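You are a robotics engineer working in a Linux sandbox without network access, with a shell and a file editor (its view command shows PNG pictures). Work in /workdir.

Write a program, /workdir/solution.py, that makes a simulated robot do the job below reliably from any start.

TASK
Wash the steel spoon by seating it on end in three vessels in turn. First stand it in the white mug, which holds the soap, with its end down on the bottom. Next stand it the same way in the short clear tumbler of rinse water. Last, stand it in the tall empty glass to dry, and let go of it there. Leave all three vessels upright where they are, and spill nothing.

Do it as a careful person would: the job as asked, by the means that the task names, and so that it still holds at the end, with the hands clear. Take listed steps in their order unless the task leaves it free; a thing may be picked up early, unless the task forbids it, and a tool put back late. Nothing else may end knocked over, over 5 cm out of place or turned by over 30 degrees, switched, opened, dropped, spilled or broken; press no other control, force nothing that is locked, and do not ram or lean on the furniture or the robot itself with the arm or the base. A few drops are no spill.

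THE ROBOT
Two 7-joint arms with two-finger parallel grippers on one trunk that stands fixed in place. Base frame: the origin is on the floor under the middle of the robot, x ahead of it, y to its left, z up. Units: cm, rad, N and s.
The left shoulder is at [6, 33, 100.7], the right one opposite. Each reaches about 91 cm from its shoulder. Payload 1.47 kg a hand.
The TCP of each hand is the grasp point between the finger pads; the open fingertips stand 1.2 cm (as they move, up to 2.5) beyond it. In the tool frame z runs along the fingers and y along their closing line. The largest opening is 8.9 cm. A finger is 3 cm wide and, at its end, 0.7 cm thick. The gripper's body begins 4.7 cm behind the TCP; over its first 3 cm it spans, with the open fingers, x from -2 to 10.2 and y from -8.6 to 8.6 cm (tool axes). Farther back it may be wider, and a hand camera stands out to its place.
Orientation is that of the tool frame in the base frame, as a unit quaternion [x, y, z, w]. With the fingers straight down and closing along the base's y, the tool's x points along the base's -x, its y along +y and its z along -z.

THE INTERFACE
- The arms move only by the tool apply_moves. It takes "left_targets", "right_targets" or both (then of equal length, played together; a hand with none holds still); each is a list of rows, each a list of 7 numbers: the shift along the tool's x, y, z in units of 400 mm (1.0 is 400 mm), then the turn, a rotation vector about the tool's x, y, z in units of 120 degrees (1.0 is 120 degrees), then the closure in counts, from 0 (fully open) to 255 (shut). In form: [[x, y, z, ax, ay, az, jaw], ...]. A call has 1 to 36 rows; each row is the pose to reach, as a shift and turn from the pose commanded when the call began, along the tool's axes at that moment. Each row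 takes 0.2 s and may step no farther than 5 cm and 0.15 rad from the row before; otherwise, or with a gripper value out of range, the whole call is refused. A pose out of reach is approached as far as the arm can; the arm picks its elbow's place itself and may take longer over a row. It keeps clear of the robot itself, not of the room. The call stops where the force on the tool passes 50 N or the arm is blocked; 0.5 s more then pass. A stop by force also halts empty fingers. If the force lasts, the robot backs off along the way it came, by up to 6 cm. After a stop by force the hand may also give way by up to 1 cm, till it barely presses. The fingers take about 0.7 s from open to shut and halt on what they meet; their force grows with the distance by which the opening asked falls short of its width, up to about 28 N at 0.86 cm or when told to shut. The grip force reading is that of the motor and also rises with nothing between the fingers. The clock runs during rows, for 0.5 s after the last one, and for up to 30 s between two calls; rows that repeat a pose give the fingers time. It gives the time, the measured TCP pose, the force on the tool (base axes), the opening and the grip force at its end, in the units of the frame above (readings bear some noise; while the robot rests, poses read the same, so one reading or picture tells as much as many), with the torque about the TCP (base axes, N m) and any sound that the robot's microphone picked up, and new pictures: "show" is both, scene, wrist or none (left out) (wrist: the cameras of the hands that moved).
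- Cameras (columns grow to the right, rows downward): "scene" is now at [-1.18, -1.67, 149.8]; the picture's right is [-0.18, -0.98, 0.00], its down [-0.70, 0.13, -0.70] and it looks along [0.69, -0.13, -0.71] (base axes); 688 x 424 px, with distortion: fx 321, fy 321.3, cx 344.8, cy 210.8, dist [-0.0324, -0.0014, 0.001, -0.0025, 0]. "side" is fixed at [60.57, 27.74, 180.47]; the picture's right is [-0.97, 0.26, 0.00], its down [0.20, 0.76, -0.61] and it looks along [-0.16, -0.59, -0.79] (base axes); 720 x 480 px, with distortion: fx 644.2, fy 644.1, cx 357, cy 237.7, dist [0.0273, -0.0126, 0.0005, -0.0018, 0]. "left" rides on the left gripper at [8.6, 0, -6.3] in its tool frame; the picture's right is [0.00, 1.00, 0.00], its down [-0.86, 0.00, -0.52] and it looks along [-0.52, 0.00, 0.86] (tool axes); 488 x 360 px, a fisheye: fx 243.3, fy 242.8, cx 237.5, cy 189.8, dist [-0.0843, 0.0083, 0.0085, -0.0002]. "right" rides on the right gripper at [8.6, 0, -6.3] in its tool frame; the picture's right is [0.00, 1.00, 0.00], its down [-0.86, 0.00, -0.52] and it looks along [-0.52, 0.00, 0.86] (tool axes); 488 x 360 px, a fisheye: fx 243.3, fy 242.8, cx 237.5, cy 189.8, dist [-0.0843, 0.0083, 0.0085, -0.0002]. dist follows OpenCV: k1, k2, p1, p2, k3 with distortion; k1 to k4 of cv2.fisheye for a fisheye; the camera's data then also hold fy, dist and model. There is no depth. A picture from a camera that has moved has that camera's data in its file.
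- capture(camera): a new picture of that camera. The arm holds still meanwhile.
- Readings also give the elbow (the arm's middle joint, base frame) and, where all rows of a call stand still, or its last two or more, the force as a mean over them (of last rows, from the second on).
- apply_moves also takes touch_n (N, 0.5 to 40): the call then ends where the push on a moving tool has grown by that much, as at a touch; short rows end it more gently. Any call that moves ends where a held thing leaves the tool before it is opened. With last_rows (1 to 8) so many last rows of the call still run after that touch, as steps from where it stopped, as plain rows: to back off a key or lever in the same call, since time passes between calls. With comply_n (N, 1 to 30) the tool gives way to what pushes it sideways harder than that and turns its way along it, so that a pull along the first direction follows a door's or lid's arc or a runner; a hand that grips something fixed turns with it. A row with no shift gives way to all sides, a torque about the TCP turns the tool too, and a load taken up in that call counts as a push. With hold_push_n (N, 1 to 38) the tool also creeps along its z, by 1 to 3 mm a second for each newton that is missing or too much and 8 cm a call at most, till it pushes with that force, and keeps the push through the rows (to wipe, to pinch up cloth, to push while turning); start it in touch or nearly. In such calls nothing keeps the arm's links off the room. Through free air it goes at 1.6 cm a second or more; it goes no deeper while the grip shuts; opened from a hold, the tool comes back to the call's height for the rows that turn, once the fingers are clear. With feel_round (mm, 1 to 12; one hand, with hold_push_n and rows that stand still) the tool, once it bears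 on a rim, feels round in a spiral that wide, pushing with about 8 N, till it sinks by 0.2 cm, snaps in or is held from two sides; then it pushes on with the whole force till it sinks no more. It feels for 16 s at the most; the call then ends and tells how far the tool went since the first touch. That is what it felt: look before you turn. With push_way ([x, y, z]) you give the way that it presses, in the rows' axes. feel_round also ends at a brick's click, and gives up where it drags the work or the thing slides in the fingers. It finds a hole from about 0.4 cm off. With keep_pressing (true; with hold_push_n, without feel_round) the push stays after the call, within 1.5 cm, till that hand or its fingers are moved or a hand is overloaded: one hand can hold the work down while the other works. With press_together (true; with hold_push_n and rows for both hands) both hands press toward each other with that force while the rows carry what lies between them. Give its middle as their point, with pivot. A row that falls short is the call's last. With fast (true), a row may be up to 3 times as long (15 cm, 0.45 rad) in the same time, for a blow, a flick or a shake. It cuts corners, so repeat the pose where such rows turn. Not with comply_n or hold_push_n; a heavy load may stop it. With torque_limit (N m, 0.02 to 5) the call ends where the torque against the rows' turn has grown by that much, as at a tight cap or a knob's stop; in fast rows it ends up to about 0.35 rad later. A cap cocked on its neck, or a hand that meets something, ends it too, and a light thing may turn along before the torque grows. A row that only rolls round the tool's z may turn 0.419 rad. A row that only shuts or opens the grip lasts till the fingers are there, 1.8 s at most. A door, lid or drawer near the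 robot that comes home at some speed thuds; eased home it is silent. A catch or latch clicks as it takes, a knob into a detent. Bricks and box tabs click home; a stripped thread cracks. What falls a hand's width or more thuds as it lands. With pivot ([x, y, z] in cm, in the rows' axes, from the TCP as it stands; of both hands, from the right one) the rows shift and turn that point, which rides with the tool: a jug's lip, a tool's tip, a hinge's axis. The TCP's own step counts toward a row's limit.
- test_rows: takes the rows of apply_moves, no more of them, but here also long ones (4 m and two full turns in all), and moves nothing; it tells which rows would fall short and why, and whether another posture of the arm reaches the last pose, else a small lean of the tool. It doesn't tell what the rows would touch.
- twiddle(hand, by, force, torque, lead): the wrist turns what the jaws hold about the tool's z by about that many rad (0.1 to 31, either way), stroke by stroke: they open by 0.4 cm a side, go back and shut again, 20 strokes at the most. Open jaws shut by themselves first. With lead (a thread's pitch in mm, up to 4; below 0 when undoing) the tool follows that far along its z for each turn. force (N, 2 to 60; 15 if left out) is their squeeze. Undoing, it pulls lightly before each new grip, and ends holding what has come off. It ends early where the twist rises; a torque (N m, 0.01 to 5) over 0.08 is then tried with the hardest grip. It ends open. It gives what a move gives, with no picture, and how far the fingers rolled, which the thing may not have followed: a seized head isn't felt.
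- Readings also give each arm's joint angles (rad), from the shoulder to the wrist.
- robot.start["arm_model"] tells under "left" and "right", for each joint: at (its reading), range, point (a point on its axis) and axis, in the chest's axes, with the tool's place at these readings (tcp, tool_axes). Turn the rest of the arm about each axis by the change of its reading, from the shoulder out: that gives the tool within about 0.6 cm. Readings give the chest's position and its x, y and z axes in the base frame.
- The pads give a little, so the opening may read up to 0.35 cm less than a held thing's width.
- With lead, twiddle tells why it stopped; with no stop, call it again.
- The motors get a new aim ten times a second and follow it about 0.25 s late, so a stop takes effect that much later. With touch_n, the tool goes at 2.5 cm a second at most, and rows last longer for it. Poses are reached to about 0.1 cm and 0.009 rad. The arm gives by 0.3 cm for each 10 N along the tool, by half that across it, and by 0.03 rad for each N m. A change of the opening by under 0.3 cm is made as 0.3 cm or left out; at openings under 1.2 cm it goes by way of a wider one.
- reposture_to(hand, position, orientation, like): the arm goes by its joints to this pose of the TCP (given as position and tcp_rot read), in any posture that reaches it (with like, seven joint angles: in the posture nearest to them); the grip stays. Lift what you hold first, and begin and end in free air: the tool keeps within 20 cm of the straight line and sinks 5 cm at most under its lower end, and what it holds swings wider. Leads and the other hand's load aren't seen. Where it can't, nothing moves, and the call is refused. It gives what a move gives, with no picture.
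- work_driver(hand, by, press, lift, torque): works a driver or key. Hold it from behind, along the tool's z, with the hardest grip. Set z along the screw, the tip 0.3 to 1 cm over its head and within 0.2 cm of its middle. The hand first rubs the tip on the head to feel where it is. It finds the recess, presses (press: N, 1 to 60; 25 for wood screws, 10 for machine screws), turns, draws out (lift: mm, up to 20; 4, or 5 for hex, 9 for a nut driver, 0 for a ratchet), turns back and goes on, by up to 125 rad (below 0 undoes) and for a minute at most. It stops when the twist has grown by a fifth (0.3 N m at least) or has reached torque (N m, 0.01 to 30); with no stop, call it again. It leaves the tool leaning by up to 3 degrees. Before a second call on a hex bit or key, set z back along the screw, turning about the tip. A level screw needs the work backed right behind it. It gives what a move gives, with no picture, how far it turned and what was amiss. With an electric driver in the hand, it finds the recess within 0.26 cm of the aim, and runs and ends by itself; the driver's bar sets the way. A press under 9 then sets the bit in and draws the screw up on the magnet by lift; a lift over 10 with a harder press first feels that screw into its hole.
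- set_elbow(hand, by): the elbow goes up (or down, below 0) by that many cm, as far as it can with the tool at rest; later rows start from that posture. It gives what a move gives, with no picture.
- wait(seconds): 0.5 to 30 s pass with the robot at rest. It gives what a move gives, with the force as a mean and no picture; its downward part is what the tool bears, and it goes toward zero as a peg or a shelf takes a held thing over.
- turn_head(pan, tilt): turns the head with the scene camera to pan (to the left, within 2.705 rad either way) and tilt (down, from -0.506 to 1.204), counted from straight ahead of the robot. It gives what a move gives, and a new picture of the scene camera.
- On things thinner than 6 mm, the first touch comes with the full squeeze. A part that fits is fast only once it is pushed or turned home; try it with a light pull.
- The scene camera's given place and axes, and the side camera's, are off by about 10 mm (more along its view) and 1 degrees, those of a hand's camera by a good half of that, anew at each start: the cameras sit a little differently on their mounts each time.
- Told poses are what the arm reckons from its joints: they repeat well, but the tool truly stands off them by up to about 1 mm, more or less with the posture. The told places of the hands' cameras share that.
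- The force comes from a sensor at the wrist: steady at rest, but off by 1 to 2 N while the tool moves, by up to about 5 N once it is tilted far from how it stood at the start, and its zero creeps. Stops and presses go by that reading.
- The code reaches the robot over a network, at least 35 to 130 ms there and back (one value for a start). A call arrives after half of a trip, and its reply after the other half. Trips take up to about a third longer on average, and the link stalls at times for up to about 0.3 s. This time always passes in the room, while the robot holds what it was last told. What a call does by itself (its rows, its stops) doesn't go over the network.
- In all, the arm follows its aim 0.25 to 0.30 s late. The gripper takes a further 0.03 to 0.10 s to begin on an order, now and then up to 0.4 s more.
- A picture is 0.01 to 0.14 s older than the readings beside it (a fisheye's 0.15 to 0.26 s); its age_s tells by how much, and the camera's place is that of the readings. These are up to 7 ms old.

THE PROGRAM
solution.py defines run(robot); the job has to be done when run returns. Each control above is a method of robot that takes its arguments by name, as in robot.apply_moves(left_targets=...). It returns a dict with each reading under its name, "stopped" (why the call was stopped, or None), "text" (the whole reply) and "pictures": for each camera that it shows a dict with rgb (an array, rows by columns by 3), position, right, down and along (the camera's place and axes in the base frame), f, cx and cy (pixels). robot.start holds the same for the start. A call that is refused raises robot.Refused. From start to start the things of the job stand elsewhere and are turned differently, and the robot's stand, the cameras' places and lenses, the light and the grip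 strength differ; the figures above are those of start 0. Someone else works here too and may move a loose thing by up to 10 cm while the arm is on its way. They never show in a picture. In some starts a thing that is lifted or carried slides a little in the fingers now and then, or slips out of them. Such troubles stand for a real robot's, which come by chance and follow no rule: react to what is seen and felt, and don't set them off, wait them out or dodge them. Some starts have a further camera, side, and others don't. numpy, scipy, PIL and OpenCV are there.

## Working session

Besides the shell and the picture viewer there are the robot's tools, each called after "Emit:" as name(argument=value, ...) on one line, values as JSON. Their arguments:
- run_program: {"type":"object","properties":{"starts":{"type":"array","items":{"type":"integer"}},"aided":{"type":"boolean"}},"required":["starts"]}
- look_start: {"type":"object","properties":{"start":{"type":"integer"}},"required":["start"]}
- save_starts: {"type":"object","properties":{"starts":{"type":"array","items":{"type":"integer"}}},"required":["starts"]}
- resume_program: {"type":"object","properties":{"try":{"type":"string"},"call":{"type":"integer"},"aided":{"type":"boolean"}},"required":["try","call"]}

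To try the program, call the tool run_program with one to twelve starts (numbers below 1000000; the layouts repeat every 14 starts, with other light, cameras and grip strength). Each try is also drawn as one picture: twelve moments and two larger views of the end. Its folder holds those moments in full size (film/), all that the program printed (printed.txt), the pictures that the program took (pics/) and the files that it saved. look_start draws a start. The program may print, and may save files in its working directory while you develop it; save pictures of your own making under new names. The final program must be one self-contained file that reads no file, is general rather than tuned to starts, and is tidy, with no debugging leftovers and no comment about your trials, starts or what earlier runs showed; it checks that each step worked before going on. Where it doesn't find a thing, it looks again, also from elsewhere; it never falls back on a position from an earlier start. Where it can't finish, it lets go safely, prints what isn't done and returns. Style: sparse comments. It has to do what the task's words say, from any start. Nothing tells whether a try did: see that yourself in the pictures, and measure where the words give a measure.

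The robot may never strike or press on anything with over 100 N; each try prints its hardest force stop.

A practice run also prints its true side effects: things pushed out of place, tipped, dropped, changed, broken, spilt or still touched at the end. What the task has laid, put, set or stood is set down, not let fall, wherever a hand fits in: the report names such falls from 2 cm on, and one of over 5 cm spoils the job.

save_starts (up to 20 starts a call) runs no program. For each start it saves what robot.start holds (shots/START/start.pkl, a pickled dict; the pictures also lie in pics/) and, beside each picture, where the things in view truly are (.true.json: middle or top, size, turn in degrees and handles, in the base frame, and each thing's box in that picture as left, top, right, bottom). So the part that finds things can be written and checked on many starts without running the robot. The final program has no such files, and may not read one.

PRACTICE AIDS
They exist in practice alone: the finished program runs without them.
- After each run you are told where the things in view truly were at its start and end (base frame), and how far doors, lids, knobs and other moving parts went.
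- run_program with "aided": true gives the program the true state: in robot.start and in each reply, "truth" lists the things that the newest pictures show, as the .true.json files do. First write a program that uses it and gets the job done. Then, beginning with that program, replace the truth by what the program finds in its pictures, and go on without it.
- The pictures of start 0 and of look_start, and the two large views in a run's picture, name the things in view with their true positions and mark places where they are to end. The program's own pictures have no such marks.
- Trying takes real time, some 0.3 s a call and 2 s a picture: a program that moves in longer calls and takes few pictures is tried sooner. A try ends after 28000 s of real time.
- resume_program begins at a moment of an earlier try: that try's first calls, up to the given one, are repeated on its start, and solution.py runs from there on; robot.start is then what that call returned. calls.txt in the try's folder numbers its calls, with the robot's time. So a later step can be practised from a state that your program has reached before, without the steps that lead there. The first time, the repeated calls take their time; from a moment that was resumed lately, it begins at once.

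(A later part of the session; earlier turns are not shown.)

```bash
cd /workdir; wc -l src/*.py; cat dev/build.sh; cat src/0_head.py src/1_arm.py src/2_cam.py
```

```text
  127 src/0_head.py
  335 src/1_arm.py
  172 src/2_cam.py
  228 src/3_see.py
  152 src/4_job.py
  399 src/5_wash.py
 1413 total
cd /workdir/dev; cat ../src/[0-9]_*.py rec.py > ../solution.py; python3 -m pyflakes ../solution.py 2>/dev/null | head
"""Stand a spoon, bowl down, in the mug, the tumbler and the tall glass, and leave it in the last.

One hand picks the spoon up near its middle and passes it to the other, which holds the
handle's end by its flat faces. Lengths are in cm, and poses are 4 x 4 matrices.
"""
from collections import namedtuple
from contextlib import suppress
from itertools import combinations, product

import cv2
import numpy as np
from scipy.optimize import least_squares
from scipy.spatial.transform import Rotation

X, Y, Z = np.eye(3)
COUNTER = 91.5
OPEN = 8.9
FINGERTIP = 2.5
PICKING_GAP = 2.8
PASSING_GAP = 3.4
RELEASE_GAP = 4.0
STANDOFF = 8.0
CAMERAS = ("scene", "left", "right")

Vessel = namedtuple("Vessel", "rim height floor radius")
VESSELS = {
    "mug": Vessel(3.8, 9.6, 0.6, 4.0),
    "tumbler": Vessel(3.9, 9.1, 1.1, 4.0),
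    "tall glass": Vessel(3.75, 15.0, 1.1, 4.6),
}
LAST = "tall glass"

# Other things, as upright cylinders: radius, foot and top.
MUG_HANDLE = (7.7, 1.5, 8.5)
STANDING_SPOON = (9, 0, 20)
PAN = [(12.4, 0, 11), (16.9, 7.5, 10), (14.5, 7.5, 14)]
BOTTLE = (3.6, 0, 22)

# The spoon as it lies, from the handle's end to the bowl's tip: half width, edge and keel height.
SPOON_LENGTH = 18.9
SPOON_PROFILE = np.array([
    (0.0, 0.35, 0.34, 0.18), (0.6, 0.6, 0.25, 0.09), (1.2, 0.62, 0.19, 0.03), (2.0, 0.6, 0.18, 0.02),
    (3.0, 0.58, 0.24, 0.08), (4.0, 0.55, 0.35, 0.19), (5.5, 0.49, 0.58, 0.42), (9.0, 0.37, 1.28, 1.12),
    (11.0, 0.28, 1.6, 1.44), (12.0, 0.28, 1.69, 1.53), (12.7, 0.36, 1.58, 1.38), (13.2, 0.9, 1.45, 0.75),
    (14.1, 1.58, 1.3, 0.3), (15.6, 1.95, 1.3, 0.1), (17.2, 1.63, 1.3, 0.22), (18.3, 1.1, 1.32, 0.55),
    (18.9, 0.35, 1.3, 1.0)])

# The fitted kitchen as boxes, from the front right corner of the counter's top.
FURNITURE = np.array([
    [(-1, 0, -92), (65, 200, 0)],
    [(-11.5, -80, -92), (70, -2, 90)],
    [(-19.5, -10, -20), (-11, -5.5, 70)],
    [(33, -2, 43.5), (70, 70, 130)],
    [(30, 25, 47.5), (34, 40, 53)],
    [(44, -2, 0), (70, 70, 28)]])
UNSURVEYED = np.array([[(0, 0, 0), (45, 75, 16)], [(30, 0, 0), (45, 25, 22)]])


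class Trouble(Exception):
    """A step did not work out."""


class Moved(Trouble):
    """A thing is not where it was taken to be."""


class NoWay(Trouble):
    """An arm cannot get to where it is wanted."""


def unit(v):
    return v / np.linalg.norm(v, axis=-1, keepdims=True)


def turn(axis, angle):
    """Rotations about a coordinate axis, for any array of angles."""
    i, j = (axis + 1) % 3, (axis + 2) % 3
    rot = np.zeros(np.shape(angle) + (3, 3))
    rot[..., axis, axis] = 1
    rot[..., i, i] = rot[..., j, j] = np.cos(angle)
    rot[..., j, i] = np.sin(angle)
    rot[..., i, j] = -rot[..., j, i]
    return rot


def axes(z, x):
    z = unit(z)
    x = unit(x - z * np.sum(x * z, -1, keepdims=True))
    return np.stack(np.broadcast_arrays(x, np.cross(z, x), z), -1)


def pose(rot=np.eye(3), at=(0, 0, 0)):
    out = np.zeros(np.broadcast_shapes(np.shape(rot)[:-2], np.shape(at)[:-1]) + (4, 4))
    out[..., :3, :3], out[..., :3, 3], out[..., 3, 3] = rot, at, 1
    return out


def nudge(six):
    return pose(Rotation.from_rotvec(six[..., 3:]).as_matrix(), six[..., :3])


def place(frame, points):
    return points @ np.swapaxes(frame[..., :3, :3], -1, -2) + frame[..., None, :3, 3]


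inv = np.linalg.inv
norm = np.linalg.norm


def spoon_shape(s):
    return [np.interp(s, SPOON_PROFILE[:, 0], column) for column in SPOON_PROFILE.T[1:]]


def spoon_point(s):
    _, edge, keel = spoon_shape(s)
    return np.stack([s, np.zeros_like(s), (edge + keel) / 2], -1)


def along_spoon(spoon, s):
    return place(spoon, spoon_point(np.array([s])))[..., 0, :]


def apart(first, second):
    """The greater distance between like ends of two spoon poses."""
    return max(norm(along_spoon(first, s) - along_spoon(second, s)) for s in (0.0, SPOON_LENGTH))


# ---------------------------------------------------------------- arms and room

def chain(start, end, radius, count):
    return [(*point, radius) for point in np.linspace(start, end, count)]


LINK_BALLS = {link: np.array(balls) for link, balls in {
    1: chain((0, 7, 0), (0, 7, 11), 5.5, 3) + chain((0, 0, 12), (0, 0, 18), 4.8, 2),
    2: [(2, 0, -6, 4.8)] + chain((5.2, 0, 0), (5.2, -6.5, 0), 5.0, 2),
    3: chain((-3.5, -6, 4), (-7, -4, 8), 4.6, 2) + chain((-7.7, 0, 8), (-7.7, 0, 21), 4.3, 4),
    4: chain((0, -3, -9), (0, -5, -4), 4.2, 2) + [(0, -5, 0, 4.5)],
    5: chain((0, 0, 0), (-7.6, 0, -0.5), 4.7, 3) + chain((-7.6, 0, 4), (-7.6, 0, 8), 4.3, 2),
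}.items()}
LINK_COUNT = sum(map(len, LINK_BALLS.values()))
FINGER_COUNT = 24
HEAD_BALLS = np.array(chain((-8, 0, 80), (-8, 0, 140), 6, 7) + [(-5, 0, 151, 11)])
HAND_CAMERA = pose(axes(np.array([-0.52, 0, 0.86]), Y), (8.6, 0, -6.3))
SIGHT = HAND_CAMERA @ pose(turn(0, 0.3))


def hand_balls(gap):
    """Spheres round the gripper in its tool frame, the fingers first."""
    fingers, body = [], []
    for side in (-1, 1):
        for x in (-0.8, 0.8):
            fingers += chain((x, side * (gap / 2 + 0.3), 1.8), (x, side * (gap / 2 + 0.4), -0.4), 0.8, 3)
            fingers += chain((x / 2, side * (gap / 2 + 1.0), -1.6), (x / 2, side * 2.0, -4.5), 1.3, 3)
        body += chain((0, side * (gap / 2 + 2.2), -2.5), (0, side * (gap * 0.4 + 4.0), -4.2), 1.2, 2)
        body += [(0, side * (gap * 0.2 + 4.2), -6.0, 1.2)]
        body += [(0, side * 3.0, -6.5, 2.6), (0, side * 2.5, -9.5, 3.2), (0, side * 1.7, -13, 3.8)]
    body += [(0, 0, -6.8, 2.7), (0, 4.5, -16, 1.4), (8.6, 0, -7.6, 2.4)]
    body += chain((4.2, 0, -11.8), (6.5, 0, -10), 1.2, 2) + chain((-4.6, 0, -9.3), (-4.6, 0, -11.8), 2.3, 2)
    return np.array(fingers + body)


def spoon_balls():
    s = np.linspace(0.5, SPOON_LENGTH - 1, 10)
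    return np.column_stack([spoon_point(s), spoon_shape(s)[0] + 0.6])


class Arm:
    """Kinematics, shape and latest readings of one arm."""

    def __init__(self, name, start):
        model = start["arm_model"][name]
        points = np.array(model["point"] + [model["tcp"]])
        self.name = name
        self.shoulder = points[0] + start["chest position"]
        self.offsets, self.signs = np.zeros((7, 3)), np.zeros(7)
        rot = np.eye(3)
        for i, axis in enumerate(unit(np.array(model["axis"]))):
            rot = rot @ Rotation.from_rotvec(-axis * model["at"][i]).as_matrix()
            self.offsets[i] = rot @ (points[i + 1] - points[i])
            self.signs[i] = np.sign((rot @ axis).sum())
        self.low, self.high = (np.array(model["range"]) + (0.15, -0.15)).T
        self.low[[3, 5]], self.high[[3, 5]] = (0.68, -1.1), (2.65, 2.4)
        self.spoon = None
        self.jaw = round(255 * (1 - start[name + "_finger_gap"] / OPEN))
        self.read(start)
        self.aim = self.tool

    def read(self, reply):
        self.q = np.array(reply[self.name + "_joint angles"])
        self.gap = reply[self.name + "_finger_gap"]
        self.force = np.array(reply[self.name + "_wrist_force"])
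        self.tool = pose(Rotation.from_quat(reply[self.name + "_tcp_rot"]).as_matrix(),
                         reply[self.name + "_position"])

    def frames(self, q):
        """The poses of the seven links and of the tool."""
        rot, at, out = np.eye(3), self.shoulder, []
        for i in range(7):
            rot = rot @ turn(2 - i % 2, self.signs[i] * q[..., i])
            out.append(pose(rot, at))
            at = at + rot @ self.offsets[i]
        return out + [pose(rot @ turn(2, np.pi), at)]

    def balls(self, q, gap, spoon=None):
        frames = self.frames(q)
        parts = [(frames[link], balls) for link, balls in LINK_BALLS.items()] + [(frames[7], hand_balls(gap))]
        if spoon is not None:
            parts.append((frames[7] @ spoon, spoon_balls()))
        centres = np.concatenate([place(frame, balls[:, :3]) for frame, balls in parts], -2)
        return centres.astype(np.float32), np.concatenate([balls[:, 3] for _, balls in parts]).astype(np.float32)

    def swivel(self, q):
        """How far the elbow is swung aside from straight above the line to the wrist."""
        frames = self.frames(q)
        elbow, wrist = (frames[i][..., :3, 3] - self.shoulder for i in (3, 5))
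        up, aside, _ = np.einsum("...ji,...j->i...", axes(wrist, Z), elbow)
        return np.abs(np.arctan2(aside, up))

    def strides(self, way):
        """A way in steps so short that the arm keeps to the postures, shortest with the elbow aside."""
        steps = []
        for start, end in zip([self.q] + way, way):
            q = np.linspace(start, end, 41)
            effort = np.cumsum(np.append(0, norm(end - start) / 40 / np.where(self.swivel(q[1:]) > 0.45, 0.4, 0.8)))
            shares = np.interp(np.linspace(0, effort[-1], int(effort[-1]) + 2)[1:], effort, np.linspace(0, 1, 41))
            steps += list(start + np.outer(shares, end - start))
        return steps

    def within_limits(self, q):
        return np.all((q > self.low) & (q < self.high), -1)

    def postures(self, tools, swivels=20):
        """Joint angles that reach the tool poses, and the index of the pose for each."""
        upper, fore = self.offsets[:3].sum(0), self.offsets[3:5].sum(0)
        crank = -self.offsets[5, 0]
        rot7 = tools[:, None, :3, :3] @ turn(2, np.pi)
        hub = tools[:, None, :3, 3] - rot7[..., 2] * self.offsets[5:, 2].sum() - self.shoulder
        hub = np.einsum("...ji,...j->...i", rot7, hub)
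        radial, axial = np.hypot(hub[..., 0], hub[..., 1]), hub[..., 2]

        def elbow(span2):
            bend = np.arccos(np.clip((span2 - upper @ upper - fore @ fore) / (2 * norm(upper) * norm(fore)), -1, 1))
            q4 = bend + np.arctan2(upper[0], upper[2]) - np.arctan2(fore[0], fore[2])
            return q4, turn(1, -q4) @ upper + fore

        swivel = np.tile(np.linspace(-np.pi, np.pi, swivels, endpoint=False) + 0.01, 2)
        flip = np.repeat([-1, 1], swivels)
        _, wrist = elbow((flip * radial + crank) ** 2 + axial ** 2)
        wy = np.minimum(0.98 * np.abs(wrist[..., 0]), radial) * np.sin(swivel)
        hx = flip * np.sqrt(np.maximum(radial ** 2 - wy ** 2, 0))
        q7 = np.arctan2(wy, hx) - np.arctan2(hub[..., 1], hub[..., 0])
        q4, wrist = elbow((hx + crank) ** 2 + wy ** 2 + axial ** 2)
        sine = -wy / (wrist[..., 0] - 1e-9)
        q5 = np.arctan2(sine, np.sign(np.cos(swivel)) * np.sqrt(np.maximum(1 - sine ** 2, 0)))
        q6 = np.arctan2(wrist[..., 0] * np.cos(q5), wrist[..., 2]) - np.arctan2(hx + crank, axial)
        good = (np.abs(sine) <= 1) & (q4 > self.low[3]) & (q4 < self.high[3])
        index = np.nonzero(good)[0]
        q4, q5, q6, q7 = q4[good], q5[good], q6[good], q7[good]
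        rot3 = rot7[index, 0] @ turn(2, -q7) @ turn(1, -q6) @ turn(2, -q5) @ turn(1, -q4)
        q1, q3 = np.arctan2(rot3[:, 1, 2], rot3[:, 0, 2]), np.arctan2(rot3[:, 2, 1], -rot3[:, 2, 0])
        q2 = np.arccos(np.clip(rot3[:, 2, 2], -1, 1))
        q = np.vstack([np.column_stack([q1, q2, q3, q4, q5, q6, q7]),
                       np.column_stack([q1 + np.pi, -q2, q3 + np.pi, q4, q5, q6, q7])])
        q = (q * self.signs + np.pi) % (2 * np.pi) - np.pi
        good = self.within_limits(q)
        return q[good], np.tile(index, 2)[good]

    def shifted(self, q, shift, steps=4):
        """The postures after a straight move of the tool, and whether the arm gets there."""
        goal = self.frames(q)[7]
        goal[:, :3, 3] += shift
        for left in [*range(steps, 0, -1), 1, 1]:
            frames = self.frames(q)
            spin = np.stack([frames[i][:, :3, 2 - i % 2] * self.signs[i] for i in range(7)], 1)
            lever = np.stack([frames[7][:, :3, 3] - frames[i][:, :3, 3] for i in range(7)], 1)
            jac = np.concatenate([np.cross(spin, lever), 30 * spin], 2)
            twist = np.cross(frames[7][:, :3, :3], goal[:, :3, :3], axis=1).sum(2) / 2
            error = np.concatenate([goal[:, :3, 3] - frames[7][:, :3, 3], 30 * twist], 1)
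            gram = np.swapaxes(jac, 1, 2) @ jac + 0.1 * np.eye(6)
            q = q + np.clip(jac @ np.linalg.solve(gram, error[..., None] / left), -0.25, 0.25)[..., 0]
        return q, (norm(error, axis=1) < 0.15) & self.within_limits(q)


def box_distance(excess):
    return np.sqrt(sum(np.maximum(e, 0) ** 2 for e in excess)) + np.minimum(np.maximum.reduce(excess), 0)


def ball_distance(centres, others, radii):
    others = others.astype(np.float32)
    squared = (centres ** 2).sum(-1)[..., None] + (others ** 2).sum(-1)[..., None, :]
    squared -= 2 * centres @ np.swapaxes(others, -1, -2)
    return (np.sqrt(np.maximum(squared, 0)) - radii.astype(np.float32)).min(-1)


def crowding(room):
    """The cost of having only so much room to spare."""
    return 3 * np.exp(-np.maximum(room, 0) / 1.2) + np.where(room < 0, 100 - 20 * room, 0)


class Room:
    """The furniture, and the things on the counter as upright cylinders (x, y, radius, foot, top)."""

    def __init__(self, corner):
        self.corner = corner
        self.vessels = {}
        self.clutter = []
        self.surveyed = False

    def point(self, *at):
        return place(self.corner, np.array([at], float))[0]

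    def cylinders(self):
        found = list(self.clutter)
        for name, at in self.vessels.items():
            parts = [(VESSELS[name].radius, 0, VESSELS[name].height)] + [MUG_HANDLE] * (name == "mug")
            found += [(*at, *part) for part in (parts if self.surveyed else [STANDING_SPOON])]
        return found

    def clearance(self, arm, q, gap, spoon=None, other=None):
        """The room that each posture leaves, beyond a margin that is wider for the links."""
        if len(q) > 1500:
            return np.concatenate([self.clearance(arm, part, gap, spoon, other)
                                   for part in np.array_split(q, len(q) // 750)])
        centres, radii = arm.balls(q, gap, spoon)
        radii[:LINK_COUNT] += 1.5
        local = np.moveaxis(place(inv(self.corner), centres), -1, 0).astype(np.float32)
        boxes = FURNITURE if self.surveyed else np.concatenate([FURNITURE, UNSURVEYED])
        gaps = [box_distance([np.maximum(a - v, v - b) for v, a, b in zip(local, *box)]) - 0.5
                for box in boxes.tolist()]
        gaps[0][:, LINK_COUNT:LINK_COUNT + FINGER_COUNT] += 4
        x, y, z = np.moveaxis(centres, -1, 0)
        for cx, cy, radius, foot, top in np.array(self.cylinders()).tolist():
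            gaps.append(box_distance([np.hypot(x - cx, y - cy) - radius,
                                      np.maximum(z - COUNTER - top, COUNTER + foot - z)]))
        gaps.append(ball_distance(centres, HEAD_BALLS[:, :3], HEAD_BALLS[:, 3]))
        if other is not None:
            gaps.append(ball_distance(centres, *other.balls(other.q, other.gap, other.spoon)) - 1)
< truncated lines 348-352 >
... index = arm.postures(tools)
        room = self.clearance(arm, q, gap, spoon if back is None else None, other)
        strain = np.exp((arm.low - q) / 0.12).sum(1) + np.exp((q - arm.high) / 0.12).sum(1)
        good = room > 0
        for _ in range(0 if back is None else 2):
            q, index, room, strain = q[good], index[good], room[good], strain[good]
            q, good = arm.shifted(q, np.broadcast_to(back, (len(tools), 3))[index] / 2)
            room = np.minimum(room, self.clearance(arm, q, gap, None, other))
            good &= room > 0
        strain += np.exp((arm.low - q) / 0.12).sum(1) + np.exp((q - arm.high) / 0.12).sum(1)
        cost = crowding(room) + 0.4 * strain + 0.15 * norm(q - arm.q, axis=1)
        return q[good], index[good], cost[good]

    def leeway(self, lying):
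        """The least distance from a lying spoon to what stands on the counter, and to the counter's edges."""
        balls = spoon_balls()
        centres, things = place(lying, balls[:, :3]), np.array([c for c in self.cylinders() if c[3] == 0])
        gaps = ball_distance(centres[:, :2], things[:, :2], things[:, 2])
        return (np.minimum(gaps, place(inv(self.corner), centres)[:, :2].min(1)) - balls[:, 3]).min()

    def exposure(self, points):
        """How far points lie outside the part of the counter where a spoon is carried."""
        local = place(inv(self.corner), points)
        return np.maximum(7 - local[..., 0], 0) + np.maximum(local[..., 1] - 38, 0)

    def route(self, arm, goal, other, rng):
        """Postures on a clear way to the goal, straight in the joints between them."""
        ends = np.array([arm.q, goal])
        end_room = np.minimum(self.clearance(arm, ends, arm.gap, arm.spoon, other), 1.5) - 0.3
        count = int(np.clip(np.abs(goal - arm.q).max() / 0.25, 4, 10))

        def judge(paths, count):
            mix = np.linspace(0, 1, count, endpoint=False)[:, None]
            q = (paths[:, :-1, None] * (1 - mix) + paths[:, 1:, None] * mix).reshape(-1, 7)
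            room = self.clearance(arm, q, arm.gap, arm.spoon, other)
            need = np.minimum((end_room + 2 * norm(q[:, None] - ends, axis=2)).min(1), 1.2)
            cost = 0.3 * np.maximum(4 - room, 0) ** 2
            if arm.spoon is not None:
                middle = place(arm.frames(q)[7] @ arm.spoon, spoon_point(np.array([11.0])))[:, 0]
                cost += 0.5 * self.exposure(middle) + 0.2 * np.maximum(middle[:, 2] - COUNTER - 28, 0)
            lack = np.maximum(need - room, 0).reshape(len(paths), -1).max(1)
            length = np.sqrt(3 * (np.diff(paths, axis=1) ** 2).sum((1, 2)))
            return length + cost.reshape(len(paths), -1).mean(1) + 5 * lack + 3 * (lack > 0), lack

        best = np.linspace(arm.q, goal, 4)
        cost, lack = judge(best[None], 30)
        if lack[0] == 0 and cost[0] < norm(goal - arm.q) + 1:
            return [goal]
        for attempt in range(5):
            best = np.linspace(arm.q, goal, 4)
            for spread in np.geomspace(0.5 + 0.2 * attempt, 0.06, 10 + 3 * attempt):
                paths = np.repeat(best[None], 50, 0)
                noise = rng.normal(size=(49, 1, 7)) + 0.7 * rng.normal(size=(49, 2, 7))
                noise *= spread * rng.uniform(0.2, 1, (49, 1, 1))
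                paths[1:, 1:3] = np.clip(paths[1:, 1:3] + noise, arm.low, arm.high)
                best = paths[np.argmin(judge(paths, count + 3 * attempt)[0])]
            if judge(best[None], 40)[1][0] < 0.3:
                return list(best[1:])
        raise NoWay(f"no clear way for the {arm.name} arm")


def cheapest(index, cost, count):
    """For each of `count` poses its least cost, and the option that has it."""
    least, which = np.full(count, np.inf), np.zeros(count, int)
    order = np.argsort(-cost)
    least[index[order]], which[index[order]] = cost[order], order
    return least, which


# ---------------------------------------------------------------- grips, as tool poses in the spoon's frame

def edge_grip(s, lean, side):
    """From above across the handle, with the lowest edge of the fingers on the counter."""
    rot = axes(np.array([np.sin(lean), 0, -np.cos(lean)]), side * X)
    shift = 1.5 * np.cos(lean) * np.clip(lean / 0.35, -1, 1)
    return pose(rot, np.array([s + shift, 0, 1.5 * abs(np.sin(lean))]) - FINGERTIP * rot[:, 2])


def flat_grip(s, slant, side, camera):
    """On the spoon's faces, the fingers slanted from square to it toward the bowl."""
    along = unit(np.array([4.4, 0, spoon_shape(s + 2.2)[1] - spoon_shape(s - 2.2)[1]]))
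    z = along * np.sin(slant) + side * Y * np.cos(slant)
    return pose(axes(z, camera * along), spoon_point(s) - 0.8 * z)


def grip_room(held, grip):
    """The room between the hand that holds the spoon and one that comes to take it."""
    holder, taker = hand_balls(PASSING_GAP - 0.8), hand_balls(PASSING_GAP)
    coming = place(grip @ pose(at=np.outer([0, -2, -4, -7], Z)), taker[:, :3])
    leaving = place(held @ pose(at=np.outer([0, -3, -6], Z)), holder[:, :3])
    return min((ball_distance(coming, leaving[0], holder[:, 3]) - taker[:, 3]).min(),
               (ball_distance(leaving, coming[0], taker[:, 3]) - holder[:, 3]).min())


def stood(at, vessel):
    """Poses of the spoon on its tip in a vessel, and a cost for each by its lean."""
    tip = spoon_point(SPOON_LENGTH)
    upright = axes(spoon_point(1.5) - spoon_point(16.5), Y).T
    leans = [np.zeros(3)] + [0.14 * turn(2, a) @ X for a in np.arange(4) * np.pi / 2]
    rots = np.array([Rotation.from_rotvec(lean).as_matrix() @ turn(2, yaw) @ upright
                     for lean in leans for yaw in np.arange(24) * np.pi / 12])
    tilt = np.repeat(np.cross(leans, Z), 24, 0)
    origin = np.array([*at, 0]) - rots @ spoon_point(16.5)
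    origin[:, 2] = COUNTER + vessel.floor - (rots @ tip)[:, 2]
    return pose(rots, origin), 6 * norm(tilt, axis=1)


def hover(vessel):
    return vessel.height - vessel.floor + 2.5


def level(spoon):
    """The frame on the counter under a lying spoon."""
    return pose(axes(Z, spoon[:3, 0]), (*place(spoon, spoon_point(np.array([8.0])))[0, :2], COUNTER)) @ pose(at=-8 * X)


BETWEEN_GRIPS = [(flat_grip(s, slant, side, camera), 0.5 * (s > 13))
                 for s, slant, side, camera in product((6.5, 8.0, 10.0, 16.0), (0, -0.6), (-1, 1), (-1, 1))]


# ---------------------------------------------------------------- pictures

def blur(image, sigma):
    return cv2.GaussianBlur(np.asarray(image, np.float32), (0, 0), sigma)


class View:
    """A picture with its camera model, and a mask of what the robot itself does not hide."""

    def __init__(self, name, picture, arms, errors):
        self.name, self.lens, self.errors = name, picture, errors
        rot = Rotation.from_matrix(np.column_stack([picture[k] for k in ("right", "down", "along")]))
        self.told = pose(rot.as_matrix(), picture["position"])
        self.body = [np.concatenate(part) for part in zip(*(arm.balls(arm.q, arm.gap) for arm in arms.values()))]
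        # How a likely error of the mount (six columns) or of a joint (seven) moves the camera.
        self.play = np.eye(6, 13) * np.repeat((1.5, 0.02) if name == "scene" else (0.6, 0.012), 3)[:, None]
        for i, link in enumerate(arms[name].frames(arms[name].q)[:7] if name in arms else ()):
            axis, at = (inv(self.told) @ link)[:3, [2 - i % 2, 3]].T
            self.play[:, 6 + i] = 0.002 * np.concatenate([np.cross(at, axis), axis])
        self.rgb = np.asarray(picture["rgb"], np.float32)
        self.gray = self.rgb.mean(2)
        self.clear = self.unhidden()
        self.edges = edge_field(np.log(self.rgb + 25), 0.025)

    @property
    def frame(self):
        return self.told @ nudge(self.play @ self.errors[CAMERAS.index(self.name)])

    def pixels(self, points):
        x, y, z = np.moveaxis(place(inv(self.frame), points), -1, 0)
        k = list(self.lens.get("dist", ())) + [0] * 5
        radial = np.hypot(x, y) + 1e-9
        angle = np.arctan2(radial, z)
        if self.lens.get("model") == "fisheye":
            bent = np.minimum(angle, 1.5)
            scale = angle * np.polyval([k[3], k[2], k[1], k[0], 1], bent ** 2) / radial
            u, v = x * scale, y * scale
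        else:
            r = np.tan(np.minimum(angle, 1.1))
            a, b = x * r / radial, y * r / radial
            scale = np.polyval([k[4], k[1], k[0], 1], r * r)
            u = a * scale + 2 * k[2] * a * b + k[3] * (r * r + 2 * a * a)
            v = b * scale + 2 * k[3] * a * b + k[2] * (r * r + 2 * b * b)
        return np.stack([u * self.lens["f"] + self.lens["cx"],
                         v * self.lens.get("fy", self.lens["f"]) + self.lens["cy"]], -1).astype(np.float32)

    def outline(self, centre, radius):
        ray = centre - self.frame[:3, 3]
        ring = turn(2, np.arange(24) * np.pi / 12) @ X
        grown = radius / np.sqrt(max(1 - (radius / norm(ray)) ** 2, 0.05))
        return self.pixels(place(pose(axes(ray, X + 0.31 * Y), centre), grown * ring)).round().astype(np.int32)

    def unhidden(self):
        eye, along = self.frame[:3, 3], self.frame[:3, 2]
        mask = np.zeros(self.gray.shape, np.float32)
        cv2.fillPoly(mask, [self.outline(eye + along, np.sin(1.06))], 1)
        for centre, radius in zip(*self.body):
            if radius + 1.5 < norm(centre - eye) < 4 * (centre - eye) @ along:
                cv2.fillPoly(mask, [self.outline(centre, radius)], 0)
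        mask[:3] = mask[-3:] = mask[:, :3] = mask[:, -3:] = 0
        return mask

    def sample(self, image, points):
        """The image's values at an array of points, and whether each is in sight."""
        uv = self.pixels(points)
        seen = cv2.remap(self.clear, uv, None, cv2.INTER_NEAREST)
        return cv2.remap(image, uv, None, cv2.INTER_LINEAR, borderMode=cv2.BORDER_REPLICATE), seen

    def grain(self, points):
        """The size of a pixel at the points."""
        return norm(points - self.frame[:3, 3], axis=-1) / self.lens["f"]


def sheet(frame, low, high, step, height=0.0):
    """A level grid of points."""
    x, y = np.meshgrid(np.arange(low[0], high[0], step), np.arange(low[1], high[1], step), indexing="ij")
    return place(frame, np.stack([x, y, np.full_like(x, height)], -1))


def summit(score):
    return np.unravel_index(np.argmax(score), score.shape)


def find_corner(views, guess, span, yaws, step):
    """The corner where the light stone ends, ahead and to the right, and how plain it is."""
    edge, band, reach = int(36 / step), int(3 / step), span + 3
    best = (-np.inf, guess)
    for yaw in yaws:
        frame = guess @ pose(turn(2, yaw))
        grid = sheet(frame, (-reach, -reach), (reach + 36, reach + 36), step)
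        stone, weight = 0, 0
        for view in views:
            light, seen = view.sample(view.rgb.min(2), grid)
            if seen.mean() > 0.05:
                stone = stone + seen * np.clip(2.5 * light / np.percentile(light[seen > 0], 90) - 0.7, 0, 1)
                weight = weight + seen
        if np.ndim(weight) == 0:
            continue
        sums = [cv2.integral(np.float64(a)) for a in (stone, weight)]
        i, j = np.mgrid[band:band + int(2 * span / step), band:band + int(2 * span / step)]

        def mean(a, b, c, d):
            total, count = (s[i + b, j + d] - s[i + a, j + d] - s[i + b, j + c] + s[i + a, j + c] for s in sums)
            return (total + 10) / (count + 20)

        front = mean(0, band, 0, edge) - mean(-band, 0, 0, edge)
        right = mean(0, edge, 0, band) - mean(0, edge, -band, 0)
        score = (front + right + np.minimum(front, right)) / 3 * mean(0, edge, 0, edge) ** (span > 10) * (1 - yaw ** 2)
        at = summit(score)
        if score[at] > best[0]:
            best = (score[at], pose(frame[:3, :3], grid[i[at], j[at]] - frame[:3, :2].sum(1) * step / 2))
    return best[1], best[0]


def speckle(view, grid, step):
    """The stone's pattern as the view shows it on a grid."""
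    gray, seen = view.sample(view.gray, grid)
    ray = grid - view.frame[:3, 3]
    seen *= view.grain(grid) * norm(ray, axis=-1) / np.abs(ray[..., 2]) < 0.55
    return (blur(gray, 0.2 / step) + 5) / (blur(gray, 0.7 / step) + 5) - 1, seen


def pattern_matches(views, corner, slack):
    """Pairs of places on the counter where two views show the same bit of its pattern."""
    step, half = 0.2, 16
    wide = half + int(slack / step)
    grid = sheet(corner, (-slack, -slack), (46 + slack, 46 + slack), step)
    maps = [speckle(view, grid, step) for view in views]
    for a, b in combinations(range(len(views)), 2):
        (first, seen_first), (second, seen_second) = maps[a], maps[b]
        for i, j in product(range(wide, len(grid) - wide, 28), repeat=2):
            patch = np.s_[i - half:i + half, j - half:j + half]
            if min(seen_first[patch].mean(), seen_second[patch].mean()) < 0.95:
                continue
            around = second[i - wide:i + wide, j - wide:j + wide]
            fit = cv2.matchTemplate(np.tanh(8 * around), np.tanh(8 * first[patch]), cv2.TM_CCOEFF_NORMED)
            u, v = np.add(summit(fit[1:-1, 1:-1]), 1)
            lines = fit[u - 1:u + 2, v].copy(), fit[u, v - 1:v + 2].copy()
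            fit[max(u - 4, 0):u + 5, max(v - 4, 0):v + 5] = 0
            if lines[0][1] > max(0.5, fit.max() + 0.15):
                fine = [(p - r) / (2 * (p + r - 2 * q) - 1e-9) for p, q, r in lines]
                shift = (np.array([u, v]) + fine - (wide - half)) * step
                yield a, b, grid[i, j], grid[i, j] + corner[:3, :2] @ shift


def calibrate(views, errors, corner):
    """Fit the errors of the cameras' mounts and arms, so that all views of the counter agree."""
    camera = [CAMERAS.index(view.name) for view in views]
    told, play = np.array([view.told for view in views]), np.array([view.play for view in views])
    for slack in (6, 2):
        matches = list(pattern_matches(views, corner, slack))
        if len(matches) < 30:
            raise Trouble("the pictures of the counter do not match")
        which = np.array([m[:2] for m in matches])
        undo = inv(np.array([view.frame for view in views]))[which]
        rays = place(undo, np.array([m[2:] for m in matches])[..., None, :])

        def misfit(trial):
            frames = (told @ nudge(np.einsum("nij,nj->ni", play, trial.reshape(errors.shape)[camera])))[which]
            eye = frames[..., :3, 3]
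            ray = place(frames, rays)[..., 0, :] - eye
            hit = eye[..., :2] + ray[..., :2] * (COUNTER - eye[..., 2:]) / ray[..., 2:]
            return np.concatenate([(hit[:, 0] - hit[:, 1]).ravel() / 0.12, 0.5 * trial])

        for loss in ("soft_l1", "cauchy"):
            result = least_squares(misfit, errors.flatten(), loss=loss)
            errors.flat = result.x
    dbg("calibration", len(matches), 0.12 * np.median(np.abs(result.fun)), np.abs(errors).max(1))
    for view in views:
        view.clear = view.unhidden()
```

```bash
cd /workdir; cat src/3_see.py
```

```text
# ---------------------------------------------------------------- outlines

def edge_field(image, floor):
    """Each pixel's edge as a vector at twice the gradient's angle, near 1 long on a clean edge."""
    image = blur(image, 0.6)
    gx, gy = (cv2.Scharr(image, cv2.CV_32F, *order) / 32 for order in ((1, 0), (0, 1)))
    power = blur((gx * gx + gy * gy).mean(2), 0.9)
    field = blur(np.stack([(gx * gx - gy * gy).mean(2), (2 * gx * gy).mean(2)], -1), 0.9)
    return field / (0.75 * power + 0.5 * blur(power, 2.5) + floor ** 2)[..., None]


def changes(first, second):
    """The edges of what has moved between two views from one place."""
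    lit = (np.minimum(first.gray, second.gray) > 25) & (np.maximum(first.gray, second.gray) < 235)
    gain = np.median(second.gray[lit] / first.gray[lit]) if lit.any() else 1.0
    return edge_field(second.rgb - np.minimum(gain * first.rgb, 255), 3.0)


def support(view, edges, lines):
    """How well each piece of some polylines lies on an edge, and how much of it is in sight."""
    uv = view.pixels(lines)
    middle, (du, dv) = (uv[:, 1:] + uv[:, :-1]) / 2, np.moveaxis(np.diff(uv, axis=1), -1, 0)
    field = cv2.remap(edges, middle, None, cv2.INTER_LINEAR)
    square = du * du + dv * dv + 1e-9
    along = ((dv * dv - du * du) * field[..., 0] - 2 * du * dv * field[..., 1]) / square
    return along, cv2.remap(view.clear, middle, None, cv2.INTER_NEAREST) * np.minimum(np.sqrt(square) / 3, 1)


def edge_sheet(views, grid, step):
    """The edges that the views agree on in a level plane."""
    total, weight = 0, 1.5
    for view in views:
        field, seen = view.sample(view.edges, grid)
        root = np.sqrt(field[..., 0] + 1j * field[..., 1])
        along_x, along_y = np.gradient(view.pixels(grid) @ [1, -1j])
        normal = (root * along_x).real + 1j * (root * along_y).real
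        flat = seen * np.abs(root) ** 2 * np.exp(2j * np.angle(normal))
        flat = np.stack([flat.real, flat.imag], -1)
        total, weight = total + flat - seen[..., None] * blur(flat, 2.5 / step), weight + seen
    return np.float32(np.moveaxis(total, -1, 0) / weight)


def votes(sheets, line, step):
    """The support for a polyline at every place, from the sheet given for each of its pieces."""
    middle, (dx, dy) = (line[1:] + line[:-1])[:, :2] / 2, unit(np.diff(line[:, :2], axis=0)).T
    total = np.zeros(sheets[0].shape[1:], np.float32)
    rows, columns = total.shape
    for edges, (i, j), a, b in zip(sheets, np.round(middle / step).astype(int), dy * dy - dx * dx, -2 * dx * dy):
        part = edges[:, max(i, 0):rows + min(i, 0), max(j, 0):columns + min(j, 0)]
        total[max(-i, 0):rows + min(-i, 0), max(-j, 0):columns + min(-j, 0)] += float(a) * part[0] + float(b) * part[1]
    return total / len(middle)


def summits(score, count, spacing):
    score = score.copy()
    for _ in range(count):
        at = summit(score)
        yield score[at], at
        cv2.circle(score, (int(at[1]), int(at[0])), int(spacing), -1, -1)


def ring(at, radius, height, count=40):
    at = np.asarray(at, float)
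    centre = np.concatenate([at, np.full_like(at[..., :1], COUNTER + height)], -1)
    return centre[..., None, :] + radius * turn(2, np.linspace(0, 2 * np.pi, count + 1)) @ X


def fit_ring(views, at, radius, height, reach=0.5):
    """The best place for a rim near a guess, and its mean support."""
    for step, span in ((0.15, reach), (0.05, 0.15)):
        places = sheet(pose(at=(*at, 0)), (-span, -span), (span + 0.01, span + 0.01), step).reshape(-1, 3)[:, :2]
        rings = ring(places, radius, height)
        along, seen = np.concatenate([support(view, view.edges, rings) for view in views], -1)
        score = (along * seen).sum(1) / (seen.sum(1) + 6)
        at = places[np.argmax(score)]
    return at, score.max()


def find_rings(views, corner, radius, height, far=(46, 52), step=0.15):
    """Level rims of one size with their support, the plainest first."""
    grid = sheet(corner, (-5, -5), far, step, height)
    line = ring((0, 0), radius, 0)
    score = votes([edge_sheet(views, grid, step)] * len(line), line, step)
    fits = [fit_ring(views, grid[at][:2], radius, height) for _, at in summits(score, 4, 1.5 * radius / step)]
    dbg("rings", height, np.array([f[1] for f in fits]))
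    return sorted(fits, key=lambda fit: -fit[1])


def balanced(view, corner):
    """The picture in units of the stone's own colour."""
    colours, seen = view.sample(view.rgb, sheet(corner, (0, 0), (42, 42), 0.5))
    return (view.rgb + 1) / (np.median(colours[seen >= seen.max()], 0) + 1)


def mean_seen(views, images, points):
    """The mean of the images at the points over the views that see them, drawn to 0 where few do."""
    values, seen = np.stack([view.sample(np.float32(image), points) for view, image in zip(views, images)], 1)
    return (values * seen).sum(0) / (seen.sum(0) + 0.5)


def find_vessels(views, corner):
    """Where the vessels stand. Of the two low rims the mug's is the lighter."""
    mug, tumbler, glass = VESSELS.values()
    rim, height = (mug.rim + tumbler.rim) / 2, (mug.height + tumbler.height) / 2
    low = find_rings(views, corner, rim, height)[:2]
    tall = find_rings(views, corner, glass.rim, glass.height)[:1]
    light = [balanced(view, corner).mean(2) for view in views]
    low.sort(key=lambda fit: -mean_seen(views, light, ring([fit[0]], rim, height)).mean())
    dbg("light", np.array([mean_seen(views, light, ring([fit[0]], rim, height)).mean() for fit in low]))
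    places, scores = zip(*low, *tall)
    if min(scores) < 0.3 or min(norm(a - b) for a, b in combinations(places, 2)) < 7:
        raise Trouble("not all three vessels were found")
    return {name: fit_ring(views, at, vessel.rim, vessel.height)[0]
            for (name, vessel), at in zip(VESSELS.items(), places)}


def find_clutter(views, corner):
    """Cylinders round the pot and the colander with their handles, and round the purple-capped bottle."""
    found = [(*at, *part) for at, score in find_rings(views, corner, 11.8, 10.6, (60, 80), 0.25)[:2]
             for part in PAN if score > 0.3]
    purple = []
    for view in views:
        red, green, blue = np.moveaxis(blur(balanced(view, corner), 1), -1, 0)
        purple.append(np.minimum(red, blue) > 1.25 * green + 0.04)
    grid = sheet(corner, (0, 0), (50, 60), 0.4, BOTTLE[2] - 2)
    cap = blur(mean_seen(views, purple, grid), 2)
    dbg("cap", cap.max())
    return found + [(*grid[summit(cap)][:2], *BOTTLE)] * bool(cap.max() > 0.3)


SECTIONS = np.concatenate([[0, 0.25], np.linspace(0.6, 12.2, 19), np.linspace(12.7, 18.3, 12), [18.65, 18.9]])


def spoon_outline(spoons, eye):
    """The closed outline of each spoon pose as seen from a place."""
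    width, edge, keel = spoon_shape(SECTIONS)
    eye = np.einsum("nji,nj->ni", spoons[:, :3, :3], eye - spoons[:, :3, 3])
    sides = []
    for side in (-1, 1):
        across, down = side * (eye[:, 2:] - edge) * width, np.maximum(side * eye[:, 1:2], 0) * (edge - keel)
        size = np.hypot(across, down) + 1e-9
        sides.append(np.stack(np.broadcast_arrays(SECTIONS, width * across / size,
                                                  edge - (edge - keel) * down / size), -1)[:, ::side])
    return place(spoons, np.concatenate(sides + [sides[0][:, :1]], 1))


def spoon_support(shots, spoons):
    """The summed support for spoon poses, and the amount of outline in sight."""
    total, amount = 0, 0
    for view, edges, frame in shots:
        along, seen = support(view, edges, spoon_outline(frame @ spoons, view.frame[:3, 3]))
        total, amount = total + (along * seen).sum(1), amount + seen.sum(1)
    return total, amount


def still(views):
    """A shot is a view, its edges and the frame that carries the spoon. These are of a spoon at rest."""
    return [(view, view.edges, np.eye(4)) for view in views]


def fit_spoon(shots, poses_of, spread, rng, count=6000):
    """Search the six numbers that `poses_of` turns into spoon poses. Gives the pose and its mean support."""
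    spread, middle = np.asarray(spread, float), place(poses_of(np.zeros((1, 6))), spoon_point(np.array([10.0])))[0]
    trials = rng.normal(size=(count, 6)) * spread * np.linspace(0, 1.6, count)[:, None]
    for size, keep, children in ((0.4, 60, 30), (0.25, 40, 30), (0.15, 25, 40), (0.1, 12, 60), (0.06, 8, 60),
                                 (0.04, 6, 60), (0.03, 4, 60), (0.02, 1, 1)):
        blurred = []
        for view, edges, frame in shots:
            sigma = size / view.grain(place(frame, middle))[0]
            blurred.append((view, blur(edges, sigma) * np.float32(np.hypot(1, sigma / 2.5)), frame))
        total, amount = np.hstack([spoon_support(blurred, poses_of(part))
                                   for part in np.array_split(trials, len(trials) // 1000 + 1)])
        doubt = np.log1p((trials / (spread + 1e-9)) ** 2).sum(1)
        best = np.argsort(0.15 * amount + doubt - total)[:keep]
        steps = np.minimum(spread, size * np.array([1.5, 1, 1, 0.6, 0.12, 0.12]))
        noise = rng.normal(size=(keep, children, 6)) * steps * np.linspace(0, 1.3, children)[:, None]
        trials = (trials[best, None] + noise).reshape(-1, 6)
    return poses_of(trials)[0], total[best[0]] / (amount[best[0]] + 15)


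FACE_DOWN = pose(at=12 * X) @ pose(turn(1, -0.03) @ turn(0, np.pi)) @ pose(at=(-12, 0, -1.7))


def fit_lying(views, guess, rng, lengthwise=0.7):
    pivot = pose(at=spoon_point(11.5))
    rocking = 0.01 if guess[2, 2] > 0 else 0.07
    return fit_spoon(still(views), lambda six: guess @ pivot @ nudge(six) @ inv(pivot),
                     (lengthwise, 0.4, 0.05, 0.12, rocking, 0.04), rng, int(2000 * lengthwise))


def find_lying(views, corner, rng, step=0.2):
    """The spoon on the counter, either face up, and its mean support."""
    heights = np.array([0.3, 0.85, 1.4])
    sheets = [edge_sheet(views, sheet(corner, (-8, -2), (52, 62), step, height), step) for height in heights]
    grid = sheet(corner, (-8, -2), (52, 62), step)
    guesses = []
    for face, yaw in product((np.eye(4), FACE_DOWN), np.arange(144) * np.pi / 72):
        spoon = pose(turn(2, yaw)) @ pose(at=-10 * X) @ face
        line = spoon_outline(spoon[None], 100 * Z)[0]
        score = votes([sheets[i] for i in np.abs(line[:, 2:] - heights).argmin(1)], line, step)
        score[:int(8 / step)] = score[:, :int(4 / step)] = 0
        guesses += [(value, pose(corner[:3, :3], grid[at]) @ spoon) for value, at in summits(score, 2, 4 / step)]
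    kept = []
    for _, guess in sorted(guesses, key=lambda guess: -guess[0]):
        if len(kept) < 4 and all(apart(guess, other) > 2 for other in kept):
            kept.append(guess)
    fits = [fit_lying(views, level(guess) @ face, rng) for guess in kept for face in (np.eye(4), FACE_DOWN)]
    dbg("lying", np.array([f[1] for f in fits]), np.array(sorted(g[0] for g in guesses))[[-1, -10, -30]])
    return max(fits, key=lambda fit: fit[1])


def find_standing(views, at, vessel, rng):
    """The spoon on its tip in a vessel, however it leans, and its mean support."""
    foot = pose(axes(X, -Z), (*at, COUNTER + vessel.floor + 2.4))
    upright = pose(axes(np.array([-0.03, 0, 1]), X).T) @ pose(at=-spoon_point(16.5))
    return fit_spoon(still(views), lambda six: foot @ nudge(six * (1, 1, 1, 0, 1, 1)) @ pose(turn(0, six[:, 3])) @ upright,
                     (0.2, 1.5, 1.5, 2.5, *[4.5 / vessel.height] * 2), rng, 40000)


def fit_held(shots, held, rng, width=1.0):
    """The spoon's pose in the tool frame. It may have slid, and turned about the closing line."""
    tool = inv(held)
    pivot = pose(at=spoon_point(np.clip(place(tool, Z[None])[0, 0], 0, SPOON_LENGTH)))
    closing = np.abs(tool[:3, 1])
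    spread = np.concatenate([np.array([1.2, 0.6, 0.6]) - 0.45 * closing, np.array([0.12, 0.05, 0.05]) + 0.15 * closing])
    return fit_spoon(shots, lambda six: held @ pivot @ nudge(six) @ inv(pivot), width * spread, rng, int(6000 * width ** 2))
```

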